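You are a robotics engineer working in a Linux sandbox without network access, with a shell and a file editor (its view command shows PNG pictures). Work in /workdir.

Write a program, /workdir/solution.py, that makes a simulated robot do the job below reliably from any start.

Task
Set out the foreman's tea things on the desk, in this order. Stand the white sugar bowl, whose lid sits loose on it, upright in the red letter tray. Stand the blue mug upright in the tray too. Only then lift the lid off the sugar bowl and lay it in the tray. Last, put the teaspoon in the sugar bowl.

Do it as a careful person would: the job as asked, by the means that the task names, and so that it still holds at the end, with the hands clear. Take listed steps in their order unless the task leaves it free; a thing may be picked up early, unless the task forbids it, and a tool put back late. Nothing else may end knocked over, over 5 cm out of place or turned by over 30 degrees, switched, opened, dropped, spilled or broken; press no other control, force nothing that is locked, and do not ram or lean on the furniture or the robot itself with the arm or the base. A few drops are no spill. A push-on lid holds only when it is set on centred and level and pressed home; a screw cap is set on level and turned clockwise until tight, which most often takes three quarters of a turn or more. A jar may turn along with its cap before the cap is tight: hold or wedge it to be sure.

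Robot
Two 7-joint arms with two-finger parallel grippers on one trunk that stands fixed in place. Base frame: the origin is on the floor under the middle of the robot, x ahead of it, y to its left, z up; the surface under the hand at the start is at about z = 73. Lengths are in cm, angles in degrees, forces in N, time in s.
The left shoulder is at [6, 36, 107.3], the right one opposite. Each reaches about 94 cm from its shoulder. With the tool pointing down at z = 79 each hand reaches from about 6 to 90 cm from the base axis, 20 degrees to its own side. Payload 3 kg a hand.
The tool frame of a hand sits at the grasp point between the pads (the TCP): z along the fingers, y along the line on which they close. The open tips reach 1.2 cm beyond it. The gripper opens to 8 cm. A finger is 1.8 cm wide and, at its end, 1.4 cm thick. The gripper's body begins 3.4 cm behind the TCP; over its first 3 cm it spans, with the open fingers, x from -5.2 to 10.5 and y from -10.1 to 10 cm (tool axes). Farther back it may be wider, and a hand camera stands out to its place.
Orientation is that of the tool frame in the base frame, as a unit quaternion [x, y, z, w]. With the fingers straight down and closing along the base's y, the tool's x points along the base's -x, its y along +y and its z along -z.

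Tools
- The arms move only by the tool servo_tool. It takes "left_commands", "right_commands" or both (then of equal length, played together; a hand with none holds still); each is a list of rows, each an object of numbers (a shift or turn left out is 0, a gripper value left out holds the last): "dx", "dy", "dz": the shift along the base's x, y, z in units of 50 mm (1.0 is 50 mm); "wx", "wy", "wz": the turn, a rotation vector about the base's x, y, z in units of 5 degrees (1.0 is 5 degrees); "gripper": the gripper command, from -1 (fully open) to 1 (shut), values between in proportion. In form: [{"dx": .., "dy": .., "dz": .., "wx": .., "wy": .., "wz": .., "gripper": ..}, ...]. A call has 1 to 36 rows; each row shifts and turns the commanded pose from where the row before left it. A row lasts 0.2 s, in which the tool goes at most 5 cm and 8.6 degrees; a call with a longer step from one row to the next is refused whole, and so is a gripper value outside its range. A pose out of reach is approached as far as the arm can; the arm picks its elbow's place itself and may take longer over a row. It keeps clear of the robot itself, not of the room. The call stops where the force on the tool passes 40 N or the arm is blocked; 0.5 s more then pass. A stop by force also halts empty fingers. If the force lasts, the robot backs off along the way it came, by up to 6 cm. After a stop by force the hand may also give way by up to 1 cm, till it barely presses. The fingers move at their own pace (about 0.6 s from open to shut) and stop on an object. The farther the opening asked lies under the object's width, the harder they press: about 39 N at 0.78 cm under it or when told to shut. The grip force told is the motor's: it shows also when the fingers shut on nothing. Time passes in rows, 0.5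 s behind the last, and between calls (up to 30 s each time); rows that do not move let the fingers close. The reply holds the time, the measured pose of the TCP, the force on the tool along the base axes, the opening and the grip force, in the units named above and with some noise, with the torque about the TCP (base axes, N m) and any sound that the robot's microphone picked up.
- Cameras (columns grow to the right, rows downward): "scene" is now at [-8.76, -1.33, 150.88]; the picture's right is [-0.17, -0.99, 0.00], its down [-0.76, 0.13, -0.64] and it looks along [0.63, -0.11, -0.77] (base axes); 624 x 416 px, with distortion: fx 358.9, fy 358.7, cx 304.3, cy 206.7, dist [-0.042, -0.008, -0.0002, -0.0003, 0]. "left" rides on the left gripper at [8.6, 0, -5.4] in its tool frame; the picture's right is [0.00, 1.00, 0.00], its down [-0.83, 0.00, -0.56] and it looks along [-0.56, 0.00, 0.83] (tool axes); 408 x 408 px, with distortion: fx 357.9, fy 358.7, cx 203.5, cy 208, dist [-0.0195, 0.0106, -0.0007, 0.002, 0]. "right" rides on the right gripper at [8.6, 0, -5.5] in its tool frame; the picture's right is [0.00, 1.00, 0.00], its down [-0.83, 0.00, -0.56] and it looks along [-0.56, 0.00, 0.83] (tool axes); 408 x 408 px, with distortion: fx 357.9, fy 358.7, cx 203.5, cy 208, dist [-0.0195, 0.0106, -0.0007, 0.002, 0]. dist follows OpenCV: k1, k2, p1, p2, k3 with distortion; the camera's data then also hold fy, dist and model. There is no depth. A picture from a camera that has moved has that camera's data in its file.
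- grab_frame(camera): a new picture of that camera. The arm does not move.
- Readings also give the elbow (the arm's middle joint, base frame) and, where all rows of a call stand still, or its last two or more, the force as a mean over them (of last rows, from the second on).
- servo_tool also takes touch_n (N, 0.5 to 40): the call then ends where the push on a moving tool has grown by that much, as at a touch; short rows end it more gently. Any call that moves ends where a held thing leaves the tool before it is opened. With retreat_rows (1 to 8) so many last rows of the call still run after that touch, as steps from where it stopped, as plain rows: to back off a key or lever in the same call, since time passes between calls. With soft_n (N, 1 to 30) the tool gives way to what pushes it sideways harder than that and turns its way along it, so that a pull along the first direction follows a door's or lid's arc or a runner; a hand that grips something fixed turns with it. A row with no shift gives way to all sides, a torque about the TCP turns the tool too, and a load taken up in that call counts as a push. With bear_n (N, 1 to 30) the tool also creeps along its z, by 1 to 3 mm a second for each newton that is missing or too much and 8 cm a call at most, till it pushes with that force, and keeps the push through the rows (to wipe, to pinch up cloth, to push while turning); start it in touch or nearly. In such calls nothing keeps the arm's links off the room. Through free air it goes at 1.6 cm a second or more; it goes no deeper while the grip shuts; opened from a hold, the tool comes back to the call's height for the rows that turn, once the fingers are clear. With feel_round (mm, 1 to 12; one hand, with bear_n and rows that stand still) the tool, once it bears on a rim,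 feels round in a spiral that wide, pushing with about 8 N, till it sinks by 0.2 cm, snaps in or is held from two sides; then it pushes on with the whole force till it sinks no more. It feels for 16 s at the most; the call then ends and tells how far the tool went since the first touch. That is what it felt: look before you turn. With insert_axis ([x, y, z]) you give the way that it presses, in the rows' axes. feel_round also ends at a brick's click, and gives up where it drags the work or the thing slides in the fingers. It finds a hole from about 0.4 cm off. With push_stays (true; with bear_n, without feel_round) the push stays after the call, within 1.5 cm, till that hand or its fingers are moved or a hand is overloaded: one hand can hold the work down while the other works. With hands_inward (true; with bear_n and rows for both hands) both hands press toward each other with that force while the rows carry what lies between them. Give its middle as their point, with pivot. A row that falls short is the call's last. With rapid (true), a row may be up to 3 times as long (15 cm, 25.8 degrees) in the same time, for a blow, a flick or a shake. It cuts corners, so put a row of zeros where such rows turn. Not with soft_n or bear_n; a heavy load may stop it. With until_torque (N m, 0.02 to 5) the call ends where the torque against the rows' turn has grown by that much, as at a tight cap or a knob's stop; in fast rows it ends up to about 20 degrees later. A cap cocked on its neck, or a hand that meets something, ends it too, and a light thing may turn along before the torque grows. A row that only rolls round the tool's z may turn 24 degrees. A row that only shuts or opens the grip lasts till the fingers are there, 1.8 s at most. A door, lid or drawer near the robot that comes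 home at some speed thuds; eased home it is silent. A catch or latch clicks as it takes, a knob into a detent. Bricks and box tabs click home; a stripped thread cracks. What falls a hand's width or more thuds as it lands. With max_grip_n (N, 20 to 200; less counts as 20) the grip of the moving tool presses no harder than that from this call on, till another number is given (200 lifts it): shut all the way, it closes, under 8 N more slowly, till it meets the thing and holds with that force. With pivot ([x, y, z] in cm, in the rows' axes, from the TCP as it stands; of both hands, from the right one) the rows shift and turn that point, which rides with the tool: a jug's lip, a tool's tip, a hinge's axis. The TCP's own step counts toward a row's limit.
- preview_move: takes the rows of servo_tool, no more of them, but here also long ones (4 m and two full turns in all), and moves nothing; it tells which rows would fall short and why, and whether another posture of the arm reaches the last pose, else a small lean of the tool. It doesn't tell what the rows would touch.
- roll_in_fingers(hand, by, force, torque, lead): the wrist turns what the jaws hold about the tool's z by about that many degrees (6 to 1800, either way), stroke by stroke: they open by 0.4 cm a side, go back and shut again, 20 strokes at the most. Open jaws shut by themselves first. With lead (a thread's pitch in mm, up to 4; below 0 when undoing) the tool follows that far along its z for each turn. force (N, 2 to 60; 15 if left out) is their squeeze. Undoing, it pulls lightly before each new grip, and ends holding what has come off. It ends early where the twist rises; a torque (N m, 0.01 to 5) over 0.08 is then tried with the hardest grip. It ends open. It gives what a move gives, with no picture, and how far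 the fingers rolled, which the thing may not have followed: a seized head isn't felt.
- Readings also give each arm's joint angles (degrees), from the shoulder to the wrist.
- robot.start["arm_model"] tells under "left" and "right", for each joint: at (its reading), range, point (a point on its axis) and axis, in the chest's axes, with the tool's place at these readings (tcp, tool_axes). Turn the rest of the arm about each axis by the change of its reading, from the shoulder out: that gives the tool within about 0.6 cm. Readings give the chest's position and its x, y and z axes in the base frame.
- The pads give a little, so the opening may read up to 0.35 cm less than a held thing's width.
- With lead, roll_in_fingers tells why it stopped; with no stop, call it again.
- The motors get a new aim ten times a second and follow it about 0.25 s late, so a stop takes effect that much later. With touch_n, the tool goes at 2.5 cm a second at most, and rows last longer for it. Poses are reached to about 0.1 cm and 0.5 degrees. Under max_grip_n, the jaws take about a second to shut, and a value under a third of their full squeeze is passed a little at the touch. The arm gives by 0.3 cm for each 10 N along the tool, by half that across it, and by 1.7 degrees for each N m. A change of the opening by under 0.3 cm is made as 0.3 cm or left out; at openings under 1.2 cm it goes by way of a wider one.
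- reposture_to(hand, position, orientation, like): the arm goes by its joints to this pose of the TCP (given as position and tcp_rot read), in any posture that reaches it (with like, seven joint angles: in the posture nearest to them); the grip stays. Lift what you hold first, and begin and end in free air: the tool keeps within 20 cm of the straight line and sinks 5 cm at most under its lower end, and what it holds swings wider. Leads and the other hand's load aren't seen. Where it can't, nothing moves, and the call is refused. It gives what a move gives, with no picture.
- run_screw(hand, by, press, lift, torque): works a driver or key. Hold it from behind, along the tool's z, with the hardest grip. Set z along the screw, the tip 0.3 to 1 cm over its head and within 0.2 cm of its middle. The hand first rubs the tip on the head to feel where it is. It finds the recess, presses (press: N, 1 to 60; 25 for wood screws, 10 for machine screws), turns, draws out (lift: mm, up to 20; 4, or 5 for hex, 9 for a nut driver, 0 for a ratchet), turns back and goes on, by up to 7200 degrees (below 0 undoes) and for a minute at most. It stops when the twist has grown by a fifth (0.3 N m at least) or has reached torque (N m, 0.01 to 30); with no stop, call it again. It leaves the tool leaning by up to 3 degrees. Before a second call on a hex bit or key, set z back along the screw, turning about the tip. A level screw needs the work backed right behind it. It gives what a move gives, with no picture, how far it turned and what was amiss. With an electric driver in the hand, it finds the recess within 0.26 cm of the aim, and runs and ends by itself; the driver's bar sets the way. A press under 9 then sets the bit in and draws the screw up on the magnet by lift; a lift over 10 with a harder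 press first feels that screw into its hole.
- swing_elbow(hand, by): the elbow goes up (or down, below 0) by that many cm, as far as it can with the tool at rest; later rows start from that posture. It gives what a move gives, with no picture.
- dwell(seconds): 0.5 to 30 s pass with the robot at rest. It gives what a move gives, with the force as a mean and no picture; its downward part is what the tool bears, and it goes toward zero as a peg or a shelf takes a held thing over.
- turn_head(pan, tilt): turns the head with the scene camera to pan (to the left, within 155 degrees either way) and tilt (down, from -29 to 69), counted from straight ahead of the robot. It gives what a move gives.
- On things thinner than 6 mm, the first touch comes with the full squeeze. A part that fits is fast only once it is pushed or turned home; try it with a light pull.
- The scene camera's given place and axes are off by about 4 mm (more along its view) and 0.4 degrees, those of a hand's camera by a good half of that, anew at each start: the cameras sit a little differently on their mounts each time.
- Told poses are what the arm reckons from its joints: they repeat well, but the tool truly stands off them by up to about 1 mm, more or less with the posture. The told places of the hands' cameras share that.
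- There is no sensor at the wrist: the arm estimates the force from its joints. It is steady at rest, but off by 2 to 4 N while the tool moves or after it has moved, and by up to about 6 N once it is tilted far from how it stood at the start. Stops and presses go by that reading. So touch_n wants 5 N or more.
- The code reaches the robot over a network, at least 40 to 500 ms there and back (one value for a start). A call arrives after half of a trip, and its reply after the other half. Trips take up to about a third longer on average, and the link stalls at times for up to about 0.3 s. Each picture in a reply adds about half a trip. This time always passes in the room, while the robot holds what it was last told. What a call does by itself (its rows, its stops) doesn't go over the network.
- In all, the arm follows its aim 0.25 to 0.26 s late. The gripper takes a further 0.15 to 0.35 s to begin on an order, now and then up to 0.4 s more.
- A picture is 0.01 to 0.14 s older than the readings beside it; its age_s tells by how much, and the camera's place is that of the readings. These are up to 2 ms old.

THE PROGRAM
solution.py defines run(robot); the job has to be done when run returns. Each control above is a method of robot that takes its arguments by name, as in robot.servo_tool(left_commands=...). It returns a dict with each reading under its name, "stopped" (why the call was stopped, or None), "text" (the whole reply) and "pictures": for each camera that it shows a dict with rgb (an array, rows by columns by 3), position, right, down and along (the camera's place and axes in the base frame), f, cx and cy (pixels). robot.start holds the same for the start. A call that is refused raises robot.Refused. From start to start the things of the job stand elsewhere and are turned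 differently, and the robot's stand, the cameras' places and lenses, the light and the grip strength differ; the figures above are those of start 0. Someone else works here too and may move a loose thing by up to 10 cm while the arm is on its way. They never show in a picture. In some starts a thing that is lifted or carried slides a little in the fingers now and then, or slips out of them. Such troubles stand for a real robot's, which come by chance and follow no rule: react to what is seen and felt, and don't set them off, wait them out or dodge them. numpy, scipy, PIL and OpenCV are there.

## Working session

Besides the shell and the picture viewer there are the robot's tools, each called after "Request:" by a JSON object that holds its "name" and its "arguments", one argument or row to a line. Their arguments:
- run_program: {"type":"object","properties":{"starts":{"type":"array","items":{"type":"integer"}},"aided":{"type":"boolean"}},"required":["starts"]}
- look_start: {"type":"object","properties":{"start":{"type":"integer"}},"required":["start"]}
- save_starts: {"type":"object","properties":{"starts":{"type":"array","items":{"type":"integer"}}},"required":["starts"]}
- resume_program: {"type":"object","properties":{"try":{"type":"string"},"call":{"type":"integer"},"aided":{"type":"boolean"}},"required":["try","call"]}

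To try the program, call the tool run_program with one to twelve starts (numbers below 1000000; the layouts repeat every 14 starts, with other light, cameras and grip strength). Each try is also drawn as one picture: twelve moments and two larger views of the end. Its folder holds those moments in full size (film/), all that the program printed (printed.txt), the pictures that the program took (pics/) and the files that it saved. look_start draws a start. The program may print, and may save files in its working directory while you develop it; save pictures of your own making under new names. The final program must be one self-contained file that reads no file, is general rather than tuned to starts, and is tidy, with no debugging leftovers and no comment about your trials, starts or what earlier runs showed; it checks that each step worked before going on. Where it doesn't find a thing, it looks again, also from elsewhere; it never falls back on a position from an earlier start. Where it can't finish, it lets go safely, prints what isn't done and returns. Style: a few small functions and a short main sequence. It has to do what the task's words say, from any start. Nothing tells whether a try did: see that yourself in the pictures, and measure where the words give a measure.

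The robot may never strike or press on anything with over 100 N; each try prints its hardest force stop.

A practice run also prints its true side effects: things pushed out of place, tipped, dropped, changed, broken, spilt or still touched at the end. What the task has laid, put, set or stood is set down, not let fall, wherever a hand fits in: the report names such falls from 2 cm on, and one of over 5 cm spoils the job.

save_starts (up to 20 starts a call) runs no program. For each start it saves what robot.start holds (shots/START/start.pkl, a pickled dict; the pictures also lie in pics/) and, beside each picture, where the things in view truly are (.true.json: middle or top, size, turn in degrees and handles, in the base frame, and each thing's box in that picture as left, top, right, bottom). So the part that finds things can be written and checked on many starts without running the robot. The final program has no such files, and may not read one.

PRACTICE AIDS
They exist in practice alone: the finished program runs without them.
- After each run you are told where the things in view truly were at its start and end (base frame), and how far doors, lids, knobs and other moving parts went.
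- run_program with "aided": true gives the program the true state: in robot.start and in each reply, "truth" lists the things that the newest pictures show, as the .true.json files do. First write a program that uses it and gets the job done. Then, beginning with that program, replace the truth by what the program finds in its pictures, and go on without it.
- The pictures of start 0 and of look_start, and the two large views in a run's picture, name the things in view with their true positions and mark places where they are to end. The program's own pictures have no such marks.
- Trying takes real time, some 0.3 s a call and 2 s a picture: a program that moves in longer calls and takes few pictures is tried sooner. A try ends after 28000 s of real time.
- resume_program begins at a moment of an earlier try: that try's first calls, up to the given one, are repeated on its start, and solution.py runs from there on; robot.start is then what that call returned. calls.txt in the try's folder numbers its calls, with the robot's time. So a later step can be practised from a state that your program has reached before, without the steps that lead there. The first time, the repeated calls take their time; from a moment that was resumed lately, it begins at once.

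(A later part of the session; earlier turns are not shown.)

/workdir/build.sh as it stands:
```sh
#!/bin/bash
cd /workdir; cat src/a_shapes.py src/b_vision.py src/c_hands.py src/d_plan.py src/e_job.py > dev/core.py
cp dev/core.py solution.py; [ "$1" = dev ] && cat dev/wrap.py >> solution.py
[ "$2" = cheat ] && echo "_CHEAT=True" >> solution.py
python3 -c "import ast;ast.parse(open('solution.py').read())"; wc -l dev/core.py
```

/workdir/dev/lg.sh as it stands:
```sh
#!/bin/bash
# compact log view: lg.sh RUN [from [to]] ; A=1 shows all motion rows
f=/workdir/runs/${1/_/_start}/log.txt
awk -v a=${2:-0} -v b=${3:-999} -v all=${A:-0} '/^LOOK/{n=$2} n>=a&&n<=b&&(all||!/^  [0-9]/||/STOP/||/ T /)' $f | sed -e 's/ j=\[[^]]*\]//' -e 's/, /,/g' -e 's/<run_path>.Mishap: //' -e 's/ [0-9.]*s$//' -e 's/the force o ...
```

Request:
{"name": "run_program", "arguments": {
  "starts": [78,79,80,81,82,83,84,85,86,87,89,102],
  "aided": true
}}

```text
start 78: the program ran to its end; ended at 353 s after 164 calls; force stops 0; side effects: none; picture: runs/035_start78/film.png
truly, at the start (base frame, cm): sugar bowl middle [73.0, 13.0, 76.2], turned 180.0 degrees; card tray top [70.2, -23.0, 73.4], turned 180.0 degrees; mug middle [66.4, 52.6, 77.7], turned 56.0 degrees; sugar bowl lid middle [73.0, 13.0, 80.6], turned 180.0 degrees; teaspoon middle [72.5, 24.5, 73.7], turned 7.0 degrees; letter tray middle [70.2, -23.0, 76.2], turned 180.0 degrees
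truly, at the end (base frame, cm): sugar bowl middle [70.0, -14.1, 76.6], turned 149.0 degrees; card tray top [70.2, -23.0, 73.4], turned 180.0 degrees; mug middle [65.7, -33.9, 78.1], turned -49.0 degrees; sugar bowl lid middle [76.1, -29.2, 75.2], turned -91.0 degrees; teaspoon middle [70.8, -11.4, 79.3], turned -104.0 degrees
truly, parts that move: monitor power button slides from 0 (shut) to 2 (open) mm: -0 at the start, -0 to -0 on the way, -0 at the end; top foremans desk drawer slides from 0 (shut) to 525 (open) mm: 0 at the start, 0 to 0 on the way, 0 at the end; desk phone zero key slides from 0 (shut) to 2 (open) mm: -0 at the start, -0 to -0 on the way, -0 at the end; desk phone nine key slides from 0 (shut) to 2 (open) mm: -0 at the start, -0 to -0 on the way, -0 at the end; middle foremans desk drawer slides from 0 (shut) to 525 (open) mm: 0 at the start, 0 to 0 on the way, 0 at the end
mug: the mug is not to be seen

start 79: the program ran to its end; ended at 259 s after 136 calls; force stops 0; side effects: none; picture: runs/035_start79/film.png
truly, at the start (base frame, cm): sugar bowl middle [73.0, 8.0, 76.2], turned 180.0 degrees; card tray top [69.0, -13.8, 73.4], turned 86.0 degrees; mug middle [73.4, 20.1, 77.7], turned 86.0 degrees; sugar bowl lid middle [73.0, 8.0, 80.6], turned 180.0 degrees; teaspoon middle [79.0, 34.8, 73.7], turned 3.0 degrees; letter tray middle [69.0, -13.8, 76.2], turned 86.0 degrees
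truly, at the end (base frame, cm): sugar bowl middle [77.1, -10.8, 76.6], turned -175.0 degrees; card tray top [69.0, -13.8, 73.4], turned 86.0 degrees; mug middle [61.3, -7.0, 78.1], turned 22.0 degrees; sugar bowl lid middle [66.7, -20.1, 75.2], turned -153.0 degrees; teaspoon middle [78.1, -8.4, 79.1], turned -120.0 degrees
truly, parts that move: monitor power button slides from 0 (shut) to 2 (open) mm: -0 at the start, -0 to -0 on the way, -0 at the end; top foremans desk drawer slides from 0 (shut) to 525 (open) mm: 0 at the start, 0 to 0 on the way, 0 at the end; middle foremans desk drawer slides from 0 (shut) to 525 (open) mm: 0 at the start, 0 to 0 on the way, 0 at the end

start 80: the program ran to its end; ended at 320 s after 132 calls; force stops 0; side effects: none; picture: runs/035_start80/film.png
truly, at the start (base frame, cm): sugar bowl middle [73.0, 8.0, 76.2], turned 180.0 degrees; card tray top [67.6, -31.7, 73.4], turned 15.0 degrees; mug middle [92.3, 32.9, 77.7], turned -98.0 degrees; sugar bowl lid middle [73.0, 8.0, 80.6], turned 180.0 degrees; teaspoon middle [58.5, 27.5, 73.7], turned 120.0 degrees; letter tray middle [67.6, -31.7, 76.2], turned 15.0 degrees
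truly, at the end (base frame, cm): sugar bowl middle [70.6, -21.2, 76.6], turned -159.0 degrees; card tray top [67.6, -31.7, 73.4], turned 15.0 degrees; mug middle [59.1, -25.6, 78.1], turned -106.0 degrees; sugar bowl lid middle [72.0, -37.0, 75.2], turned -179.0 degrees; teaspoon middle [71.8, -19.0, 79.1], turned -98.0 degrees
truly, parts that move: monitor power button slides from 0 (shut) to 2 (open) mm: -0 at the start, -0 to -0 on the way, -0 at the end; top foremans desk drawer slides from 0 (shut) to 525 (open) mm: 0 at the start, 0 to 0 on the way, 0 at the end; middle foremans desk drawer slides from 0 (shut) to 525 (open) mm: 0 at the start, 0 to 0 on the way, 0 at the end; desk phone zero key slides from 0 (shut) to 2 (open) mm: -0 at the start, -0 to -0 on the way, -0 at the end; desk phone nine key slides from 0 (shut) to 2 (open) mm: -0 at the start, -0 to -0 on the way, -0 at the end
spoon: stopped in row 11 (right hand): the held thing left the tool; the commanded pose is now the measured one

start 81: the program ran to its end; ended at 388 s after 165 calls; force stops 0; side effects: none; picture: runs/035_start81/film.png
truly, at the start (base frame, cm): sugar bowl middle [73.0, 3.0, 76.2], turned 180.0 degrees; card tray top [71.4, -37.6, 73.4], turned 21.0 degrees; mug middle [79.0, 15.0, 77.7], turned 159.0 degrees; sugar bowl lid middle [73.0, 3.0, 80.6], turned 180.0 degrees; teaspoon middle [58.5, 28.2, 73.7], turned -97.0 degrees; letter tray middle [71.4, -37.6, 76.2], turned 21.0 degrees
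truly, at the end (base frame, cm): sugar bowl middle [73.0, -26.9, 76.6], turned -160.0 degrees; card tray top [71.4, -37.6, 73.4], turned 21.0 degrees; mug middle [80.2, -42.9, 78.1], turned 79.0 degrees; sugar bowl lid middle [65.1, -38.0, 75.2], turned 180.0 degrees; teaspoon middle [73.9, -24.6, 79.0], turned -120.0 degrees
truly, parts that move: monitor power button slides from 0 (shut) to 2 (open) mm: -0 at the start, -0 to -0 on the way, -0 at the end; top foremans desk drawer slides from 0 (shut) to 525 (open) mm: 0 at the start, 0 to 0 on the way, 0 at the end; middle foremans desk drawer slides from 0 (shut) to 525 (open) mm: 0 at the start, 0 to 0 on the way, 0 at the end; desk phone zero key slides from 0 (shut) to 2 (open) mm: -0 at the start, -0 to -0 on the way, -0 at the end; desk phone nine key slides from 0 (shut) to 2 (open) mm: -0 at the start, -0 to -0 on the way, -0 at the end
mug: the mug is not to be seen

start 82: the program ran to its end; ended at 254 s after 132 calls; force stops 0; side effects: none; picture: runs/035_start82/film.png
truly, at the start (base frame, cm): sugar bowl middle [73.0, 8.0, 76.2], turned 180.0 degrees; card tray top [70.1, -26.9, 73.4], turned -149.0 degrees; mug middle [67.7, 40.7, 77.7], turned -16.0 degrees; sugar bowl lid middle [73.0, 8.0, 80.6], turned 180.0 degrees; teaspoon middle [61.4, 23.8, 73.7], turned 109.0 degrees; letter tray middle [70.1, -26.9, 76.2], turned -149.0 degrees
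truly, at the end (base frame, cm): sugar bowl middle [69.8, -15.7, 76.6], turned -142.0 degrees; card tray top [70.1, -26.9, 73.4], turned -149.0 degrees; mug middle [61.4, -22.7, 78.1], turned -41.0 degrees; sugar bowl lid middle [75.7, -30.7, 75.2], turned -179.0 degrees; teaspoon middle [71.4, -17.8, 79.1], turned 144.0 degrees
truly, parts that move: monitor power button slides from 0 (shut) to 2 (open) mm: -0 at the start, -0 to -0 on the way, -0 at the end; top foremans desk drawer slides from 0 (shut) to 525 (open) mm: 0 at the start, 0 to 0 on the way, 0 at the end; desk phone zero key slides from 0 (shut) to 2 (open) mm: -0 at the start, -0 to -0 on the way, -0 at the end; middle foremans desk drawer slides from 0 (shut) to 525 (open) mm: 0 at the start, 0 to 0 on the way, 0 at the end; desk phone nine key slides from 0 (shut) to 2 (open) mm: -0 at the start, -0 to -0 on the way, -0 at the end
bowl: it slid in the fingers

start 83: the program ran to its end; ended at 283 s after 133 calls; force stops 0; side effects: none; picture: runs/035_start83/film.png
truly, at the start (base frame, cm): sugar bowl middle [73.0, 13.0, 76.2], turned 180.0 degrees; card tray top [67.1, -26.7, 73.4], turned -7.0 degrees; mug middle [85.8, 52.0, 77.7], turned 179.0 degrees; sugar bowl lid middle [73.0, 13.0, 80.6], turned 180.0 degrees; teaspoon middle [70.3, 45.1, 73.7], turned -132.0 degrees; letter tray middle [67.1, -26.7, 76.2], turned -7.0 degrees
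truly, at the end (base frame, cm): sugar bowl middle [62.9, -16.5, 76.6], turned -100.0 degrees; card tray top [67.1, -26.7, 73.4], turned -7.0 degrees; mug middle [61.0, -33.6, 78.1], turned 80.0 degrees; sugar bowl lid middle [73.4, -25.4, 75.2], turned 178.0 degrees; teaspoon middle [65.5, -15.9, 79.1], turned 173.0 degrees
truly, parts that move: monitor power button slides from 0 (shut) to 2 (open) mm: -0 at the start, -0 to -0 on the way, -0 at the end; top foremans desk drawer slides from 0 (shut) to 525 (open) mm: 0 at the start, 0 to 0 on the way, 0 at the end; middle foremans desk drawer slides from 0 (shut) to 525 (open) mm: 0 at the start, 0 to 0 on the way, 0 at the end; desk phone zero key slides from 0 (shut) to 2 (open) mm: -0 at the start, -0 to -0 on the way, -0 at the end; desk phone nine key slides from 0 (shut) to 2 (open) mm: -0 at the start, -0 to -0 on the way, -0 at the end

start 84: the program ran to its end; ended at 344 s after 162 calls; force stops 0; side effects: none; picture: runs/035_start84/film.png
truly, at the start (base frame, cm): sugar bowl middle [73.0, 3.0, 76.2], turned 180.0 degrees; card tray top [68.6, -41.1, 73.4], turned 170.0 degrees; mug middle [66.2, 22.2, 77.7], turned 176.0 degrees; sugar bowl lid middle [73.0, 3.0, 80.6], turned 180.0 degrees; teaspoon middle [65.2, 34.4, 73.7], turned -170.0 degrees; letter tray middle [68.6, -41.1, 76.2], turned 170.0 degrees
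truly, at the end (base frame, cm): sugar bowl middle [75.5, -32.5, 76.6], turned -178.0 degrees; card tray top [68.6, -41.1, 73.4], turned 170.0 degrees; mug middle [71.5, -50.3, 78.1], turned 120.0 degrees; sugar bowl lid middle [63.1, -38.2, 75.2], turned 138.0 degrees; teaspoon middle [75.5, -35.2, 79.1], turned 90.0 degrees; letter tray middle [68.6, -41.1, 76.2], turned 170.0 degrees
truly, parts that move: monitor power button slides from 0 (shut) to 2 (open) mm: -0 at the start, -0 to -0 on the way, -0 at the end; top foremans desk drawer slides from 0 (shut) to 525 (open) mm: 0 at the start, 0 to 0 on the way, 0 at the end; middle foremans desk drawer slides from 0 (shut) to 525 (open) mm: 0 at the start, 0 to 0 on the way, 0 at the end; desk phone zero key slides from 0 (shut) to 2 (open) mm: -0 at the start, -0 to -0 on the way, -0 at the end; desk phone nine key slides from 0 (shut) to 2 (open) mm: -0 at the start, -0 to -0 on the way, -0 at the end
spoon: it slipped out

start 85: the program ran to its end; ended at 265 s after 133 calls; force stops 0; side effects: none; picture: runs/035_start85/film.png
truly, at the start (base frame, cm): sugar bowl middle [73.0, 13.0, 76.2], turned 180.0 degrees; card tray top [73.1, -27.0, 73.4], turned 10.0 degrees; mug middle [76.1, 48.8, 77.7], turned -43.0 degrees; sugar bowl lid middle [73.0, 13.0, 80.6], turned 180.0 degrees; teaspoon middle [78.3, 30.0, 73.7], turned 140.0 degrees; letter tray middle [73.1, -27.0, 76.2], turned 10.0 degrees
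truly, at the end (base frame, cm): sugar bowl middle [77.3, -16.7, 76.6], turned -159.0 degrees; card tray top [73.1, -27.0, 73.4], turned 10.0 degrees; mug middle [66.4, -20.2, 78.1], turned -88.0 degrees; sugar bowl lid middle [75.0, -37.0, 75.2], turned -179.0 degrees; teaspoon middle [79.3, -18.6, 79.1], turned 134.0 degrees
truly, parts that move: monitor power button slides from 0 (shut) to 2 (open) mm: -0 at the start, -0 to -0 on the way, -0 at the end; top foremans desk drawer slides from 0 (shut) to 525 (open) mm: 0 at the start, 0 to 0 on the way, 0 at the end; middle foremans desk drawer slides from 0 (shut) to 525 (open) mm: 0 at the start, 0 to 0 on the way, 0 at the end; desk phone zero key slides from 0 (shut) to 2 (open) mm: -0 at the start, -0 to -0 on the way, -0 at the end; desk phone nine key slides from 0 (shut) to 2 (open) mm: -0 at the start, -0 to -0 on the way, -0 at the end

start 86: the program ran to its end; ended at 351 s after 174 calls; force stops 0; side effects: none; picture: runs/035_start86/film.png
truly, at the start (base frame, cm): sugar bowl middle [73.0, 13.0, 76.2], turned 180.0 degrees; card tray top [71.5, -30.0, 73.4], turned 13.0 degrees; mug middle [88.1, 41.2, 77.7], turned -106.0 degrees; sugar bowl lid middle [73.0, 13.0, 80.6], turned -180.0 degrees; teaspoon middle [60.4, 47.1, 73.7], turned -102.0 degrees; letter tray middle [71.5, -30.0, 76.2], turned 13.0 degrees
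truly, at the end (base frame, cm): sugar bowl middle [74.8, -19.5, 76.6], turned -163.0 degrees; card tray top [71.5, -30.0, 73.4], turned 13.0 degrees; mug middle [63.7, -23.6, 78.1], turned -100.0 degrees; sugar bowl lid middle [76.0, -35.1, 75.2], turned 177.0 degrees; teaspoon middle [75.2, -17.1, 79.1], turned -110.0 degrees
truly, parts that move: monitor power button slides from 0 (shut) to 2 (open) mm: -0 at the start, -0 to -0 on the way, -0 at the end; top foremans desk drawer slides from 0 (shut) to 525 (open) mm: 0 at the start, 0 to 0 on the way, 0 at the end; middle foremans desk drawer slides from 0 (shut) to 525 (open) mm: 0 at the start, 0 to 0 on the way, 0 at the end; desk phone zero key slides from 0 (shut) to 2 (open) mm: -0 at the start, -0 to -0 on the way, -0 at the end; desk phone nine key slides from 0 (shut) to 2 (open) mm: -0 at the start, -0 to -0 on the way, -0 at the end
spoon: stopped in row 3 (right hand): the held thing left the tool; the commanded pose is now the measured one
spoon: stopped in row 12 (right hand): the held thing left the tool; the commanded pose is now the measured one

start 87: the program ran to its end; ended at 254 s after 131 calls; force stops 0; side effects: none; picture: runs/035_start87/film.png
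truly, at the start (base frame, cm): sugar bowl middle [73.0, 3.0, 76.2], turned 180.0 degrees; card tray top [71.2, -28.7, 73.4], turned 10.0 degrees; mug middle [61.0, 37.8, 77.7], turned 51.0 degrees; sugar bowl lid middle [73.0, 3.0, 80.6], turned 180.0 degrees; teaspoon middle [62.1, 19.0, 73.7], turned 108.0 degrees; letter tray middle [71.2, -28.7, 76.2], turned 10.0 degrees
truly, at the end (base frame, cm): sugar bowl middle [74.9, -18.7, 76.6], turned -165.0 degrees; card tray top [71.2, -28.7, 73.4], turned 10.0 degrees; mug middle [64.0, -22.8, 78.1], turned -89.0 degrees; sugar bowl lid middle [75.3, -34.4, 75.2], turned 175.0 degrees; teaspoon middle [75.9, -21.0, 79.1], turned 128.0 degrees
truly, parts that move: monitor power button slides from 0 (shut) to 2 (open) mm: -0 at the start, -0 to -0 on the way, -0 at the end; top foremans desk drawer slides from 0 (shut) to 525 (open) mm: 0 at the start, 0 to 0 on the way, 0 at the end; desk phone zero key slides from 0 (shut) to 2 (open) mm: -0 at the start, -0 to -0 on the way, -0 at the end; desk phone nine key slides from 0 (shut) to 2 (open) mm: -0 at the start, -0 to -0 on the way, -0 at the end; middle foremans desk drawer slides from 0 (shut) to 525 (open) mm: 0 at the start, 0 to 0 on the way, 0 at the end
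spoon: stopped in row 6 (right hand): the held thing left the tool; the commanded pose is now the measured one

start 89: the program ran to its end; ended at 230 s after 104 calls; force stops 0; side effects: none; picture: runs/035_start89/film.png
truly, at the start (base frame, cm): sugar bowl middle [73.0, 3.0, 76.2], turned 180.0 degrees; card tray top [73.7, -16.9, 73.4], turned 87.0 degrees; mug middle [59.6, 11.6, 77.7], turned 85.0 degrees; sugar bowl lid middle [73.0, 3.0, 80.6], turned -180.0 degrees; teaspoon middle [84.6, 9.0, 73.7], turned -91.0 degrees; letter tray middle [73.7, -16.9, 76.2], turned 87.0 degrees
truly, at the end (base frame, cm): sugar bowl middle [64.2, -10.9, 76.6], turned -122.0 degrees; card tray top [73.7, -16.9, 73.4], turned 88.0 degrees; mug middle [83.0, -21.2, 78.1], turned 82.0 degrees; sugar bowl lid middle [63.4, -22.6, 75.2], turned -137.0 degrees; teaspoon middle [66.6, -10.2, 79.1], turned -177.0 degrees
truly, parts that move: monitor power button slides from 0 (shut) to 2 (open) mm: -0 at the start, -0 to -0 on the way, -0 at the end; top foremans desk drawer slides from 0 (shut) to 525 (open) mm: 0 at the start, 0 to 0 on the way, 0 at the end

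start 102: the program ran to its end; ended at 287 s after 136 calls; force stops 0; side effects: none; picture: runs/035_start102/film.png
truly, at the start (base frame, cm): sugar bowl middle [73.0, 13.0, 76.2], turned 180.0 degrees; card tray top [70.9, -12.6, 73.4], turned 84.0 degrees; mug middle [91.3, 24.2, 77.7], turned 107.0 degrees; sugar bowl lid middle [73.0, 13.0, 80.6], turned 180.0 degrees; teaspoon middle [60.2, 8.0, 73.7], turned -164.0 degrees; letter tray middle [70.9, -12.6, 76.2], turned 84.0 degrees
truly, at the end (base frame, cm): sugar bowl middle [61.5, -12.0, 76.6], turned -140.0 degrees; card tray top [70.9, -12.6, 73.4], turned 84.0 degrees; mug middle [73.1, -6.4, 78.1], turned 29.0 degrees; sugar bowl lid middle [76.5, -19.5, 75.2], turned -137.0 degrees; teaspoon middle [61.1, -14.6, 79.1], turned 98.0 degrees
truly, parts that move: monitor power button slides from 0 (shut) to 2 (open) mm: -0 at the start, -0 to -0 on the way, -0 at the end; top foremans desk drawer slides from 0 (shut) to 525 (open) mm: 0 at the start, 0 to 0 on the way, 0 at the end; desk phone zero key slides from 0 (shut) to 2 (open) mm: -0 at the start, -0 to -0 on the way, -0 at the end; middle foremans desk drawer slides from 0 (shut) to 525 (open) mm: 0 at the start, 0 to 0 on the way, 0 at the end
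```

```bash
cd /workdir/dev; python3 roll.py | cut -c1-75; cd ..; for s in 80 84 86 87; do echo == $s; dev/lg.sh 035_$s | grep -v ELBOW | grep -B4 '^MISHAP' | cut -c1-135; done
```

```text
skew,tilt,along (-1, -30.0, 0) 2 rolled 0 slip 2 []
skew,tilt,along (0, -30.0, 0) 24 rolled 3 slip 1 [('34_60', 22, 0.6, 'ok'),
skew,tilt,along (0, 0.0, 0) 10 rolled 0 slip 2 []
skew,tilt,along (0, 0.0, 1) 16 rolled 0 slip 2 []
skew,tilt,along (0, 22.0, 0) 15 rolled 0 slip 4 []
skew,tilt,along (20, -30.0, 0) 10 rolled 10 slip 1 [('19_21', 92, 0.2, 'ok'
skew,tilt,along (20, 22.0, 0) 29 rolled 29 slip 6 [('20_19', 87, 0.18, 'ok'
skew,tilt,along (20, 22.0, 2) 1 rolled 0 slip 1 [('24_48', 23, 0.68, 'SLIP'
skew,tilt,along (35, -30.0, 0) 2 rolled 2 slip 0 [('24_46', 87, 0.18, 'ok')
== 80
HELD spoon [59.1,27.7,75.6] 109.0 tilt 92 foot 73.4
PLAN spoon right c=4.2 h=1 g=[59.8,25.2,74.4,119.2,22.0] r=[72.6,-24.5,82.3,120.0,-34.0] goal=[72.5,-24.4,79.5],120
HELD spoon [65.4,2.7,73.6] 138.0 tilt 159 foot 71.9
  223.6 r n=19  [70.35,0.51,80.37,109.57,-5.32,0.18] F=[1.0,0.8,-0.4] w=0.0 STOP the held thing left the tool
MISHAP stopped in row 11 (right hand): the held thing left the tool
== 84
HELD spoon [63.8,13.9,73.7] 80.0 tilt 1 foot 73.0
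  253.5 l n=12 T [63.39,11.99,75.19,-99.41,-0.11,0.4] F=[0.3,1.3,2.2] w=0.0 STOP the held thing left the tool
HELD spoon [63.9,13.9,73.7] 80.0 tilt 6 foot 72.9
  254.9 l n=9 T [63.46,11.99,75.19,-99.49,-0.11,0.4] F=[-0.1,0.5,-0.1] w=0.0 STOP touch
MISHAP it slipped out
== 86
  221.9 r n=7 T [62.98,2.0,74.9,120.47,-30.08,0.3] F=[1.3,-1.5,-1.0] w=7.96  
  223.7 r n=6 T [63.0,2.06,74.59,120.47,-30.08,0.3] F=[1.6,-0.8,-0.6] w=7.96 STOP touch
HELD spoon [62.4,-0.4,73.7] -74.0 tilt 12 foot 72.7
  229.1 r n=3  [62.96,2.0,76.09,120.38,-29.97,0.33] F=[1.0,-1.4,-0.6] w=0.0 STOP the held thing left the tool
MISHAP stopped in row 3 (right hand): the held thing left the tool
--
HELD spoon [62.6,-0.4,74.8] -64.0 tilt 92 foot 72.9
PLAN spoon right c=1.8 h=6 g=[61.8,2.0,74.5,105.6,-30.0] r=[76.8,-16.3,82.5,60.0,26.0] goal=[76.7,-16.5,79.5],240
HELD spoon [62.5,2.9,73.9] -85.0 tilt 49 foot 72.2
  278.5 r n=25  [61.68,1.89,81.93,72.95,10.44,-0.16] F=[0.7,0.8,-0.1] w=0.0 STOP the held thing left the tool
MISHAP stopped in row 12 (right hand): the held thing left the tool
== 87
HELD spoon [62.9,19.2,75.6] 98.0 tilt 92 foot 73.5
PLAN spoon right c=3.9 h=1 g=[63.1,16.0,74.4,108.4,22.0] r=[76.1,-22.4,82.3,105.0,-34.0] goal=[76.0,-22.3,79.5],105
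HELD spoon [65.5,10.6,73.7] 109.0 tilt 4 foot 72.9
  181.2 r n=15  [68.58,3.7,79.09,93.65,3.89,0.04] F=[-1.0,1.5,-0.5] w=0.0 STOP the held thing left the tool
MISHAP stopped in row 6 (right hand): the held thing left the tool
```

```bash
cd /workdir; ./build.sh; cp -r src dev/src_v16; cp solution.py dev/final_036.py; awk 'length>120' solution.py; grep -n -i -E 'truth|pickle|open\(|debug|trial |_log|start [0-9]' solution.py; python3 -m pyflakes solution.py 2>&1 | head; python3 - <<'E'
import ast,re
s=open('/workdir/solution.py').read(); t=ast.parse(s)
F=[n for n in ast.walk(t) if isinstance(n,ast.FunctionDef)]
print('unused:',[f.name for f in F if len(re.findall(r'\b'+f.name+r'\b',s))<2])
print('unused consts:',[c for c in set(re.findall(r'^([A-Z_]+)\b',s,re.M)) if len(re.findall(r'\b'+c+r'\b',s))<2])
print('longest:',sorted(((f.end_lineno-f.lineno+1,f.name) for f in F),reverse=True)[:5])
E
```

```text
1192 dev/core.py
297:        scores = [view.score(trial) for trial in trials]
python3.13: No module named pyflakes
unused: ['run']
unused consts: []
longest: [(24, 'plan'), (22, 'put'), (21, 'guesses'), (20, 'take'), (20, 'hover')]
```

Request:
{"name": "run_program", "arguments": {
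  "starts": [90,91,92,93,94,95,96,97,98,99,100,116]
}}

```text
start 90: the program ran to its end; ended at 258 s after 133 calls; force stops 0; side effects: none; picture: runs/036_start90/film.png
truly, at the start (base frame, cm): sugar bowl middle [73.0, 8.0, 76.2], turned 180.0 degrees; card tray top [69.2, -20.1, 73.4], turned 85.0 degrees; mug middle [67.3, 37.7, 77.7], turned -2.0 degrees; sugar bowl lid middle [73.0, 8.0, 80.6], turned 180.0 degrees; teaspoon middle [81.6, 32.2, 73.7], turned -5.0 degrees; letter tray middle [69.2, -20.1, 76.2], turned 85.0 degrees
truly, at the end (base frame, cm): sugar bowl middle [59.9, -19.5, 76.6], turned -142.0 degrees; card tray top [69.2, -20.1, 73.4], turned 85.0 degrees; mug middle [76.6, -27.0, 78.1], turned -163.0 degrees; sugar bowl lid middle [75.8, -14.8, 75.2], turned -142.0 degrees; teaspoon middle [62.6, -19.7, 79.1], turned -165.0 degrees
truly, parts that move: monitor power button slides from 0 (shut) to 2 (open) mm: -0 at the start, -0 to -0 on the way, -0 at the end; top foremans desk drawer slides from 0 (shut) to 525 (open) mm: 0 at the start, 0 to 0 on the way, 0 at the end; middle foremans desk drawer slides from 0 (shut) to 525 (open) mm: 0 at the start, 0 to 0 on the way, 0 at the end; desk phone zero key slides from 0 (shut) to 2 (open) mm: -0 at the start, -0 to -0 on the way, -0 at the end

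start 91: the program ran to its end; ended at 275 s after 111 calls; force stops 0; side effects: none; picture: runs/036_start91/film.png
truly, at the start (base frame, cm): sugar bowl middle [73.0, 8.0, 76.2], turned 180.0 degrees; card tray top [66.8, -19.8, 73.4], turned -178.0 degrees; mug middle [66.6, 24.6, 77.7], turned 132.0 degrees; sugar bowl lid middle [73.0, 8.0, 80.6], turned -180.0 degrees; teaspoon middle [70.8, 39.9, 73.7], turned 149.0 degrees; letter tray middle [66.8, -19.8, 76.2], turned -178.0 degrees
truly, at the end (base frame, cm): sugar bowl middle [66.5, -10.4, 76.6], turned 131.0 degrees; card tray top [66.8, -19.8, 73.4], turned -178.0 degrees; mug middle [60.4, -18.5, 78.1], turned 126.0 degrees; sugar bowl lid middle [73.3, -25.8, 75.2], turned 75.0 degrees; teaspoon middle [68.9, -11.6, 79.2], turned 174.0 degrees
truly, parts that move: monitor power button slides from 0 (shut) to 2 (open) mm: -0 at the start, -0 to -0 on the way, -0 at the end; top foremans desk drawer slides from 0 (shut) to 525 (open) mm: 0 at the start, 0 to 0 on the way, 0 at the end; middle foremans desk drawer slides from 0 (shut) to 525 (open) mm: 0 at the start, 0 to 0 on the way, 0 at the end; desk phone zero key slides from 0 (shut) to 2 (open) mm: -0 at the start, -0 to -0 on the way, -0 at the end; desk phone nine key slides from 0 (shut) to 2 (open) mm: -0 at the start, -0 to -0 on the way, -0 at the end

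start 92: the program ran to its end; ended at 388 s after 198 calls; force stops 0; side effects: none; picture: runs/036_start92/film.png
truly, at the start (base frame, cm): sugar bowl middle [73.0, 13.0, 76.2], turned 180.0 degrees; card tray top [70.2, -23.0, 73.4], turned -180.0 degrees; mug middle [66.4, 52.6, 77.7], turned 56.0 degrees; sugar bowl lid middle [73.0, 13.0, 80.6], turned -180.0 degrees; teaspoon middle [72.5, 24.5, 73.7], turned 7.0 degrees; letter tray middle [70.2, -23.0, 76.2], turned -180.0 degrees
truly, at the end (base frame, cm): sugar bowl middle [70.6, -14.0, 76.6], turned 146.0 degrees; card tray top [70.2, -23.0, 73.4], turned -180.0 degrees; mug middle [65.8, -34.0, 78.1], turned -40.0 degrees; sugar bowl lid middle [76.0, -25.2, 75.2], turned 65.0 degrees; teaspoon middle [70.2, -11.5, 79.3], turned -104.0 degrees
truly, parts that move: monitor power button slides from 0 (shut) to 2 (open) mm: -0 at the start, -0 to -0 on the way, -0 at the end; top foremans desk drawer slides from 0 (shut) to 525 (open) mm: 0 at the start, 0 to 0 on the way, 0 at the end; desk phone zero key slides from 0 (shut) to 2 (open) mm: -0 at the start, -0 to -0 on the way, -0 at the end; desk phone nine key slides from 0 (shut) to 2 (open) mm: -0 at the start, -0 to -0 on the way, -0 at the end; middle foremans desk drawer slides from 0 (shut) to 525 (open) mm: 0 at the start, 0 to 0 on the way, 0 at the end
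spoon: stopped in row 3 (right hand): the held thing left the tool; the commanded pose is now the measured one
spoon: stopped in row 13 (right hand): the held thing left the tool; the commanded pose is now the measured one

start 93: the program ran to its end; ended at 329 s after 147 calls; force stops 0; side effects: none; picture: runs/036_start93/film.png
truly, at the start (base frame, cm): sugar bowl middle [73.0, 8.0, 76.2], turned 180.0 degrees; card tray top [69.0, -13.8, 73.4], turned 86.0 degrees; mug middle [73.4, 20.1, 77.7], turned 86.0 degrees; sugar bowl lid middle [73.0, 8.0, 80.6], turned -180.0 degrees; teaspoon middle [79.0, 34.8, 73.7], turned 3.0 degrees; letter tray middle [69.0, -13.8, 76.2], turned 86.0 degrees
truly, at the end (base frame, cm): sugar bowl middle [59.9, -13.5, 76.6], turned 119.0 degrees; card tray top [69.0, -13.8, 73.4], turned 86.0 degrees; mug middle [70.9, -7.6, 78.1], turned 23.0 degrees; sugar bowl lid middle [74.8, -20.3, 75.2], turned 126.0 degrees; teaspoon middle [60.1, -16.0, 79.1], turned 84.0 degrees
truly, parts that move: monitor power button slides from 0 (shut) to 2 (open) mm: -0 at the start, -0 to -0 on the way, -0 at the end; top foremans desk drawer slides from 0 (shut) to 525 (open) mm: 0 at the start, 0 to 0 on the way, 0 at the end; middle foremans desk drawer slides from 0 (shut) to 525 (open) mm: 0 at the start, 0 to 0 on the way, 0 at the end
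spoon: the spoon is not to be seen

start 94: the program ran to its end; ended at 257 s after 131 calls; force stops 0; side effects: none; picture: runs/036_start94/film.png
truly, at the start (base frame, cm): sugar bowl middle [73.0, 8.0, 76.2], turned 180.0 degrees; card tray top [67.6, -31.7, 73.4], turned 15.0 degrees; mug middle [92.3, 32.9, 77.7], turned -98.0 degrees; sugar bowl lid middle [73.0, 8.0, 80.6], turned 180.0 degrees; teaspoon middle [58.5, 27.5, 73.7], turned 120.0 degrees; letter tray middle [67.6, -31.7, 76.2], turned 15.0 degrees
truly, at the end (base frame, cm): sugar bowl middle [70.6, -21.2, 76.6], turned -159.0 degrees; card tray top [67.6, -31.7, 73.4], turned 15.0 degrees; mug middle [59.4, -25.4, 78.1], turned -106.0 degrees; sugar bowl lid middle [72.3, -37.0, 75.2], turned -180.0 degrees; teaspoon middle [71.9, -23.5, 79.1], turned 120.0 degrees
truly, parts that move: monitor power button slides from 0 (shut) to 2 (open) mm: -0 at the start, -0 to -0 on the way, -0 at the end; top foremans desk drawer slides from 0 (shut) to 525 (open) mm: 0 at the start, 0 to 0 on the way, 0 at the end; middle foremans desk drawer slides from 0 (shut) to 525 (open) mm: 0 at the start, 0 to 0 on the way, 0 at the end; desk phone zero key slides from 0 (shut) to 2 (open) mm: -0 at the start, -0 to -0 on the way, -0 at the end; desk phone nine key slides from 0 (shut) to 2 (open) mm: -0 at the start, -0 to -0 on the way, -0 at the end

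start 95: the program ran to its end; ended at 307 s after 151 calls; force stops 0; side effects: none; picture: runs/036_start95/film.png
truly, at the start (base frame, cm): sugar bowl middle [73.0, 3.0, 76.2], turned 180.0 degrees; card tray top [71.4, -37.6, 73.4], turned 21.0 degrees; mug middle [79.0, 15.0, 77.7], turned 159.0 degrees; sugar bowl lid middle [73.0, 3.0, 80.6], turned -180.0 degrees; teaspoon middle [58.5, 28.2, 73.7], turned -97.0 degrees; letter tray middle [71.4, -37.6, 76.2], turned 21.0 degrees
truly, at the end (base frame, cm): sugar bowl middle [73.2, -26.5, 76.6], turned -159.0 degrees; card tray top [71.4, -37.6, 73.4], turned 21.0 degrees; mug middle [70.7, -46.6, 78.1], turned 61.0 degrees; sugar bowl lid middle [62.3, -30.4, 75.2], turned -160.0 degrees; teaspoon middle [74.4, -24.1, 79.1], turned -120.0 degrees
truly, parts that move: monitor power button slides from 0 (shut) to 2 (open) mm: -0 at the start, -0 to -0 on the way, -0 at the end; top foremans desk drawer slides from 0 (shut) to 525 (open) mm: 0 at the start, 0 to 0 on the way, 0 at the end; middle foremans desk drawer slides from 0 (shut) to 525 (open) mm: 0 at the start, 0 to 0 on the way, 0 at the end; desk phone zero key slides from 0 (shut) to 2 (open) mm: -0 at the start, -0 to -0 on the way, -0 at the end; desk phone nine key slides from 0 (shut) to 2 (open) mm: -0 at the start, -0 to -0 on the way, -0 at the end

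start 96: the program ran to its end; ended at 291 s after 136 calls; force stops 0; side effects: none; picture: runs/036_start96/film.png
truly, at the start (base frame, cm): sugar bowl middle [73.0, 8.0, 76.2], turned 180.0 degrees; card tray top [70.1, -26.9, 73.4], turned -149.0 degrees; mug middle [67.7, 40.7, 77.7], turned -16.0 degrees; sugar bowl lid middle [73.0, 8.0, 80.6], turned 180.0 degrees; teaspoon middle [61.4, 23.8, 73.7], turned 109.0 degrees; letter tray middle [70.1, -26.9, 76.2], turned -149.0 degrees
truly, at the end (base frame, cm): sugar bowl middle [70.2, -16.5, 76.6], turned -106.0 degrees; card tray top [70.1, -26.9, 73.4], turned -149.0 degrees; mug middle [62.1, -21.9, 78.1], turned -30.0 degrees; sugar bowl lid middle [70.9, -33.6, 75.2], turned -106.0 degrees; teaspoon middle [71.8, -18.5, 79.1], turned 145.0 degrees
truly, parts that move: monitor power button slides from 0 (shut) to 2 (open) mm: -0 at the start, -0 to -0 on the way, -0 at the end; top foremans desk drawer slides from 0 (shut) to 525 (open) mm: 0 at the start, 0 to 0 on the way, 0 at the end; desk phone zero key slides from 0 (shut) to 2 (open) mm: -0 at the start, -0 to -0 on the way, -0 at the end; middle foremans desk drawer slides from 0 (shut) to 525 (open) mm: 0 at the start, 0 to 0 on the way, 0 at the end
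bowl: it slid in the fingers

start 97: the program ran to its end; ended at 334 s after 154 calls; force stops 0; side effects: none; picture: runs/036_start97/film.png
truly, at the start (base frame, cm): sugar bowl middle [73.0, 13.0, 76.2], turned 180.0 degrees; card tray top [67.1, -26.7, 73.4], turned -7.0 degrees; mug middle [85.8, 52.0, 77.7], turned 179.0 degrees; sugar bowl lid middle [73.0, 13.0, 80.6], turned 180.0 degrees; teaspoon middle [70.3, 45.1, 73.7], turned -132.0 degrees; letter tray middle [67.1, -26.7, 76.2], turned -7.0 degrees; monitor power button middle [104.5, -4.0, 84.8], slid to -0.0 (shut 0.0, open 0.2)
truly, at the end (base frame, cm): sugar bowl middle [63.0, -16.5, 76.6], turned -79.0 degrees; card tray top [67.1, -26.7, 73.4], turned -7.0 degrees; mug middle [61.0, -34.0, 78.1], turned 80.0 degrees; sugar bowl lid middle [73.7, -26.0, 75.2], turned -157.0 degrees; teaspoon middle [65.5, -16.4, 79.1], turned 167.0 degrees
truly, parts that move: monitor power button slides from 0 (shut) to 2 (open) mm: -0 at the start, -0 to -0 on the way, -0 at the end; top foremans desk drawer slides from 0 (shut) to 525 (open) mm: 0 at the start, 0 to 0 on the way, 0 at the end; middle foremans desk drawer slides from 0 (shut) to 525 (open) mm: 0 at the start, 0 to 0 on the way, 0 at the end; desk phone zero key slides from 0 (shut) to 2 (open) mm: -0 at the start, -0 to -0 on the way, -0 at the end; desk phone nine key slides from 0 (shut) to 2 (open) mm: -0 at the start, -0 to -0 on the way, -0 at the end
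bowl: it slid in the fingers

start 98: the program ran to its end; ended at 302 s after 156 calls; force stops 0; side effects: none; picture: runs/036_start98/film.png
truly, at the start (base frame, cm): sugar bowl middle [73.0, 3.0, 76.2], turned 180.0 degrees; card tray top [68.6, -41.1, 73.4], turned 170.0 degrees; mug middle [66.2, 22.2, 77.7], turned 176.0 degrees; sugar bowl lid middle [73.0, 3.0, 80.6], turned 180.0 degrees; teaspoon middle [65.2, 34.4, 73.7], turned -170.0 degrees; letter tray middle [68.6, -41.1, 76.2], turned 170.0 degrees
truly, at the end (base frame, cm): sugar bowl middle [75.7, -32.7, 76.6], turned 174.0 degrees; card tray top [68.6, -41.1, 73.4], turned 170.0 degrees; mug middle [63.0, -48.0, 78.1], turned 60.0 degrees; sugar bowl lid middle [64.5, -30.4, 75.2], turned 150.0 degrees; teaspoon middle [75.6, -35.7, 79.4], turned 89.0 degrees; letter tray middle [68.6, -41.1, 76.2], turned 170.0 degrees
truly, parts that move: monitor power button slides from 0 (shut) to 2 (open) mm: -0 at the start, -0 to -0 on the way, -0 at the end; top foremans desk drawer slides from 0 (shut) to 525 (open) mm: 0 at the start, 0 to 0 on the way, 0 at the end; middle foremans desk drawer slides from 0 (shut) to 525 (open) mm: 0 at the start, 0 to 0 on the way, 0 at the end; desk phone zero key slides from 0 (shut) to 2 (open) mm: -0 at the start, -0 to -0 on the way, -0 at the end

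start 99: the program ran to its end; ended at 275 s after 137 calls; force stops 0; side effects: none; picture: runs/036_start99/film.png
truly, at the start (base frame, cm): sugar bowl middle [73.0, 13.0, 76.2], turned 180.0 degrees; card tray top [73.1, -27.0, 73.4], turned 10.0 degrees; mug middle [76.1, 48.8, 77.7], turned -43.0 degrees; sugar bowl lid middle [73.0, 13.0, 80.6], turned -180.0 degrees; teaspoon middle [78.3, 30.0, 73.7], turned 140.0 degrees; letter tray middle [73.1, -27.0, 76.2], turned 10.0 degrees
truly, at the end (base frame, cm): sugar bowl middle [77.2, -16.6, 76.6], turned -160.0 degrees; card tray top [73.1, -27.0, 73.4], turned 10.0 degrees; mug middle [66.0, -20.5, 78.1], turned -91.0 degrees; sugar bowl lid middle [77.2, -32.6, 75.2], turned 179.0 degrees; teaspoon middle [79.1, -18.3, 79.1], turned 127.0 degrees
truly, parts that move: monitor power button slides from 0 (shut) to 2 (open) mm: -0 at the start, -0 to -0 on the way, -0 at the end; top foremans desk drawer slides from 0 (shut) to 525 (open) mm: 0 at the start, 0 to 0 on the way, 0 at the end; middle foremans desk drawer slides from 0 (shut) to 525 (open) mm: 0 at the start, 0 to 0 on the way, 0 at the end; desk phone zero key slides from 0 (shut) to 2 (open) mm: -0 at the start, -0 to -0 on the way, -0 at the end; desk phone nine key slides from 0 (shut) to 2 (open) mm: -0 at the start, -0 to -0 on the way, -0 at the end

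start 100: the program ran to its end; ended at 302 s after 155 calls; force stops 0; side effects: none; picture: runs/036_start100/film.png
truly, at the start (base frame, cm): sugar bowl middle [73.0, 13.0, 76.2], turned 180.0 degrees; card tray top [71.5, -30.0, 73.4], turned 13.0 degrees; mug middle [88.1, 41.2, 77.7], turned -106.0 degrees; sugar bowl lid middle [73.0, 13.0, 80.6], turned -180.0 degrees; teaspoon middle [60.4, 47.1, 73.7], turned -102.0 degrees; letter tray middle [71.5, -30.0, 76.2], turned 13.0 degrees
truly, at the end (base frame, cm): sugar bowl middle [75.3, -19.5, 76.6], turned -160.0 degrees; card tray top [71.5, -30.0, 73.4], turned 13.0 degrees; mug middle [63.9, -23.4, 78.1], turned -106.0 degrees; sugar bowl lid middle [76.1, -35.2, 75.2], turned -179.0 degrees; teaspoon middle [76.5, -17.5, 79.1], turned -111.0 degrees
truly, parts that move: monitor power button slides from 0 (shut) to 2 (open) mm: -0 at the start, -0 to -0 on the way, -0 at the end; top foremans desk drawer slides from 0 (shut) to 525 (open) mm: 0 at the start, 0 to 0 on the way, 0 at the end; middle foremans desk drawer slides from 0 (shut) to 525 (open) mm: 0 at the start, 0 to 0 on the way, 0 at the end; desk phone zero key slides from 0 (shut) to 2 (open) mm: -0 at the start, -0 to -0 on the way, -0 at the end; desk phone nine key slides from 0 (shut) to 2 (open) mm: -0 at the start, -0 to -0 on the way, -0 at the end
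spoon: stopped in row 13 (left hand): the held thing left the tool; the commanded pose is now the measured one

start 116: the program ran to its end; ended at 257 s after 118 calls; force stops 0; side effects: none; picture: runs/036_start116/film.png
truly, at the start (base frame, cm): sugar bowl middle [73.0, 13.0, 76.2], turned 180.0 degrees; card tray top [70.9, -12.6, 73.4], turned 84.0 degrees; mug middle [91.3, 24.2, 77.7], turned 107.0 degrees; sugar bowl lid middle [73.0, 13.0, 80.6], turned 180.0 degrees; teaspoon middle [60.2, 8.0, 73.7], turned -164.0 degrees; letter tray middle [70.9, -12.6, 76.2], turned 84.0 degrees
truly, at the end (base frame, cm): sugar bowl middle [61.4, -11.9, 76.6], turned -141.0 degrees; card tray top [70.9, -12.7, 73.4], turned 84.0 degrees; mug middle [72.9, -6.4, 78.1], turned 29.0 degrees; sugar bowl lid middle [76.3, -19.5, 75.2], turned -136.0 degrees; teaspoon middle [61.4, -14.5, 79.1], turned 90.0 degrees
truly, parts that move: monitor power button slides from 0 (shut) to 2 (open) mm: -0 at the start, -0 to -0 on the way, -0 at the end; top foremans desk drawer slides from 0 (shut) to 525 (open) mm: 0 at the start, 0 to 0 on the way, 0 at the end; desk phone zero key slides from 0 (shut) to 2 (open) mm: -0 at the start, -0 to -0 on the way, -0 at the end; middle foremans desk drawer slides from 0 (shut) to 525 (open) mm: 0 at the start, 0 to 0 on the way, 0 at the end
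```

```bash
cd /workdir; cmp solution.py dev/final_036.py && echo same; wc -l solution.py; ls runs | tail -15; ls runs/036_start92 runs/036_start92/film
```

```text
same
1192 solution.py
035_start86
035_start87
035_start89
036_start100
036_start116
036_start90
036_start91
036_start92
036_start93
036_start94
036_start95
036_start96
036_start97
036_start98
036_start99
runs/036_start92:
calls.txt
film
film.png
pics
printed.txt
solution.py

runs/036_start92/film:
00_0s.png
01_21s.png
02_49s.png
03_70s.png
04_99s.png
05_118s.png
06_151s.png
07_182s.png
08_228s.png
09_276s.png
10_344s.png
11_388s.png
```

```bash
cd /workdir; python3 -c "
from PIL import Image, ImageDraw
import glob
im=Image.open('runs/036_start92/film.png'); print(im.size)
print(Image.open(sorted(glob.glob('runs/036_start92/film/*'))[-1]).size)
"; for s in 90 91 92 93 94 95 96 97 98 99 100 116; do echo "== $s"; cmp runs/036_start$s/solution.py solution.py; cat runs/036_start$s/printed.txt; done
```

```text
(1280, 1000)
(640, 400)
== 90
== 91
== 92
spoon: stopped in row 3 (right hand): the held thing left the tool; the commanded pose is now the measured one
spoon: stopped in row 13 (right hand): the held thing left the tool; the commanded pose is now the measured one
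== 93
spoon: the spoon is not to be seen
== 94
== 95
== 96
bowl: it slid in the fingers
== 97
bowl: it slid in the fingers
== 98
== 99
== 100
spoon: stopped in row 13 (left hand): the held thing left the tool; the commanded pose is now the measured one
== 116
```

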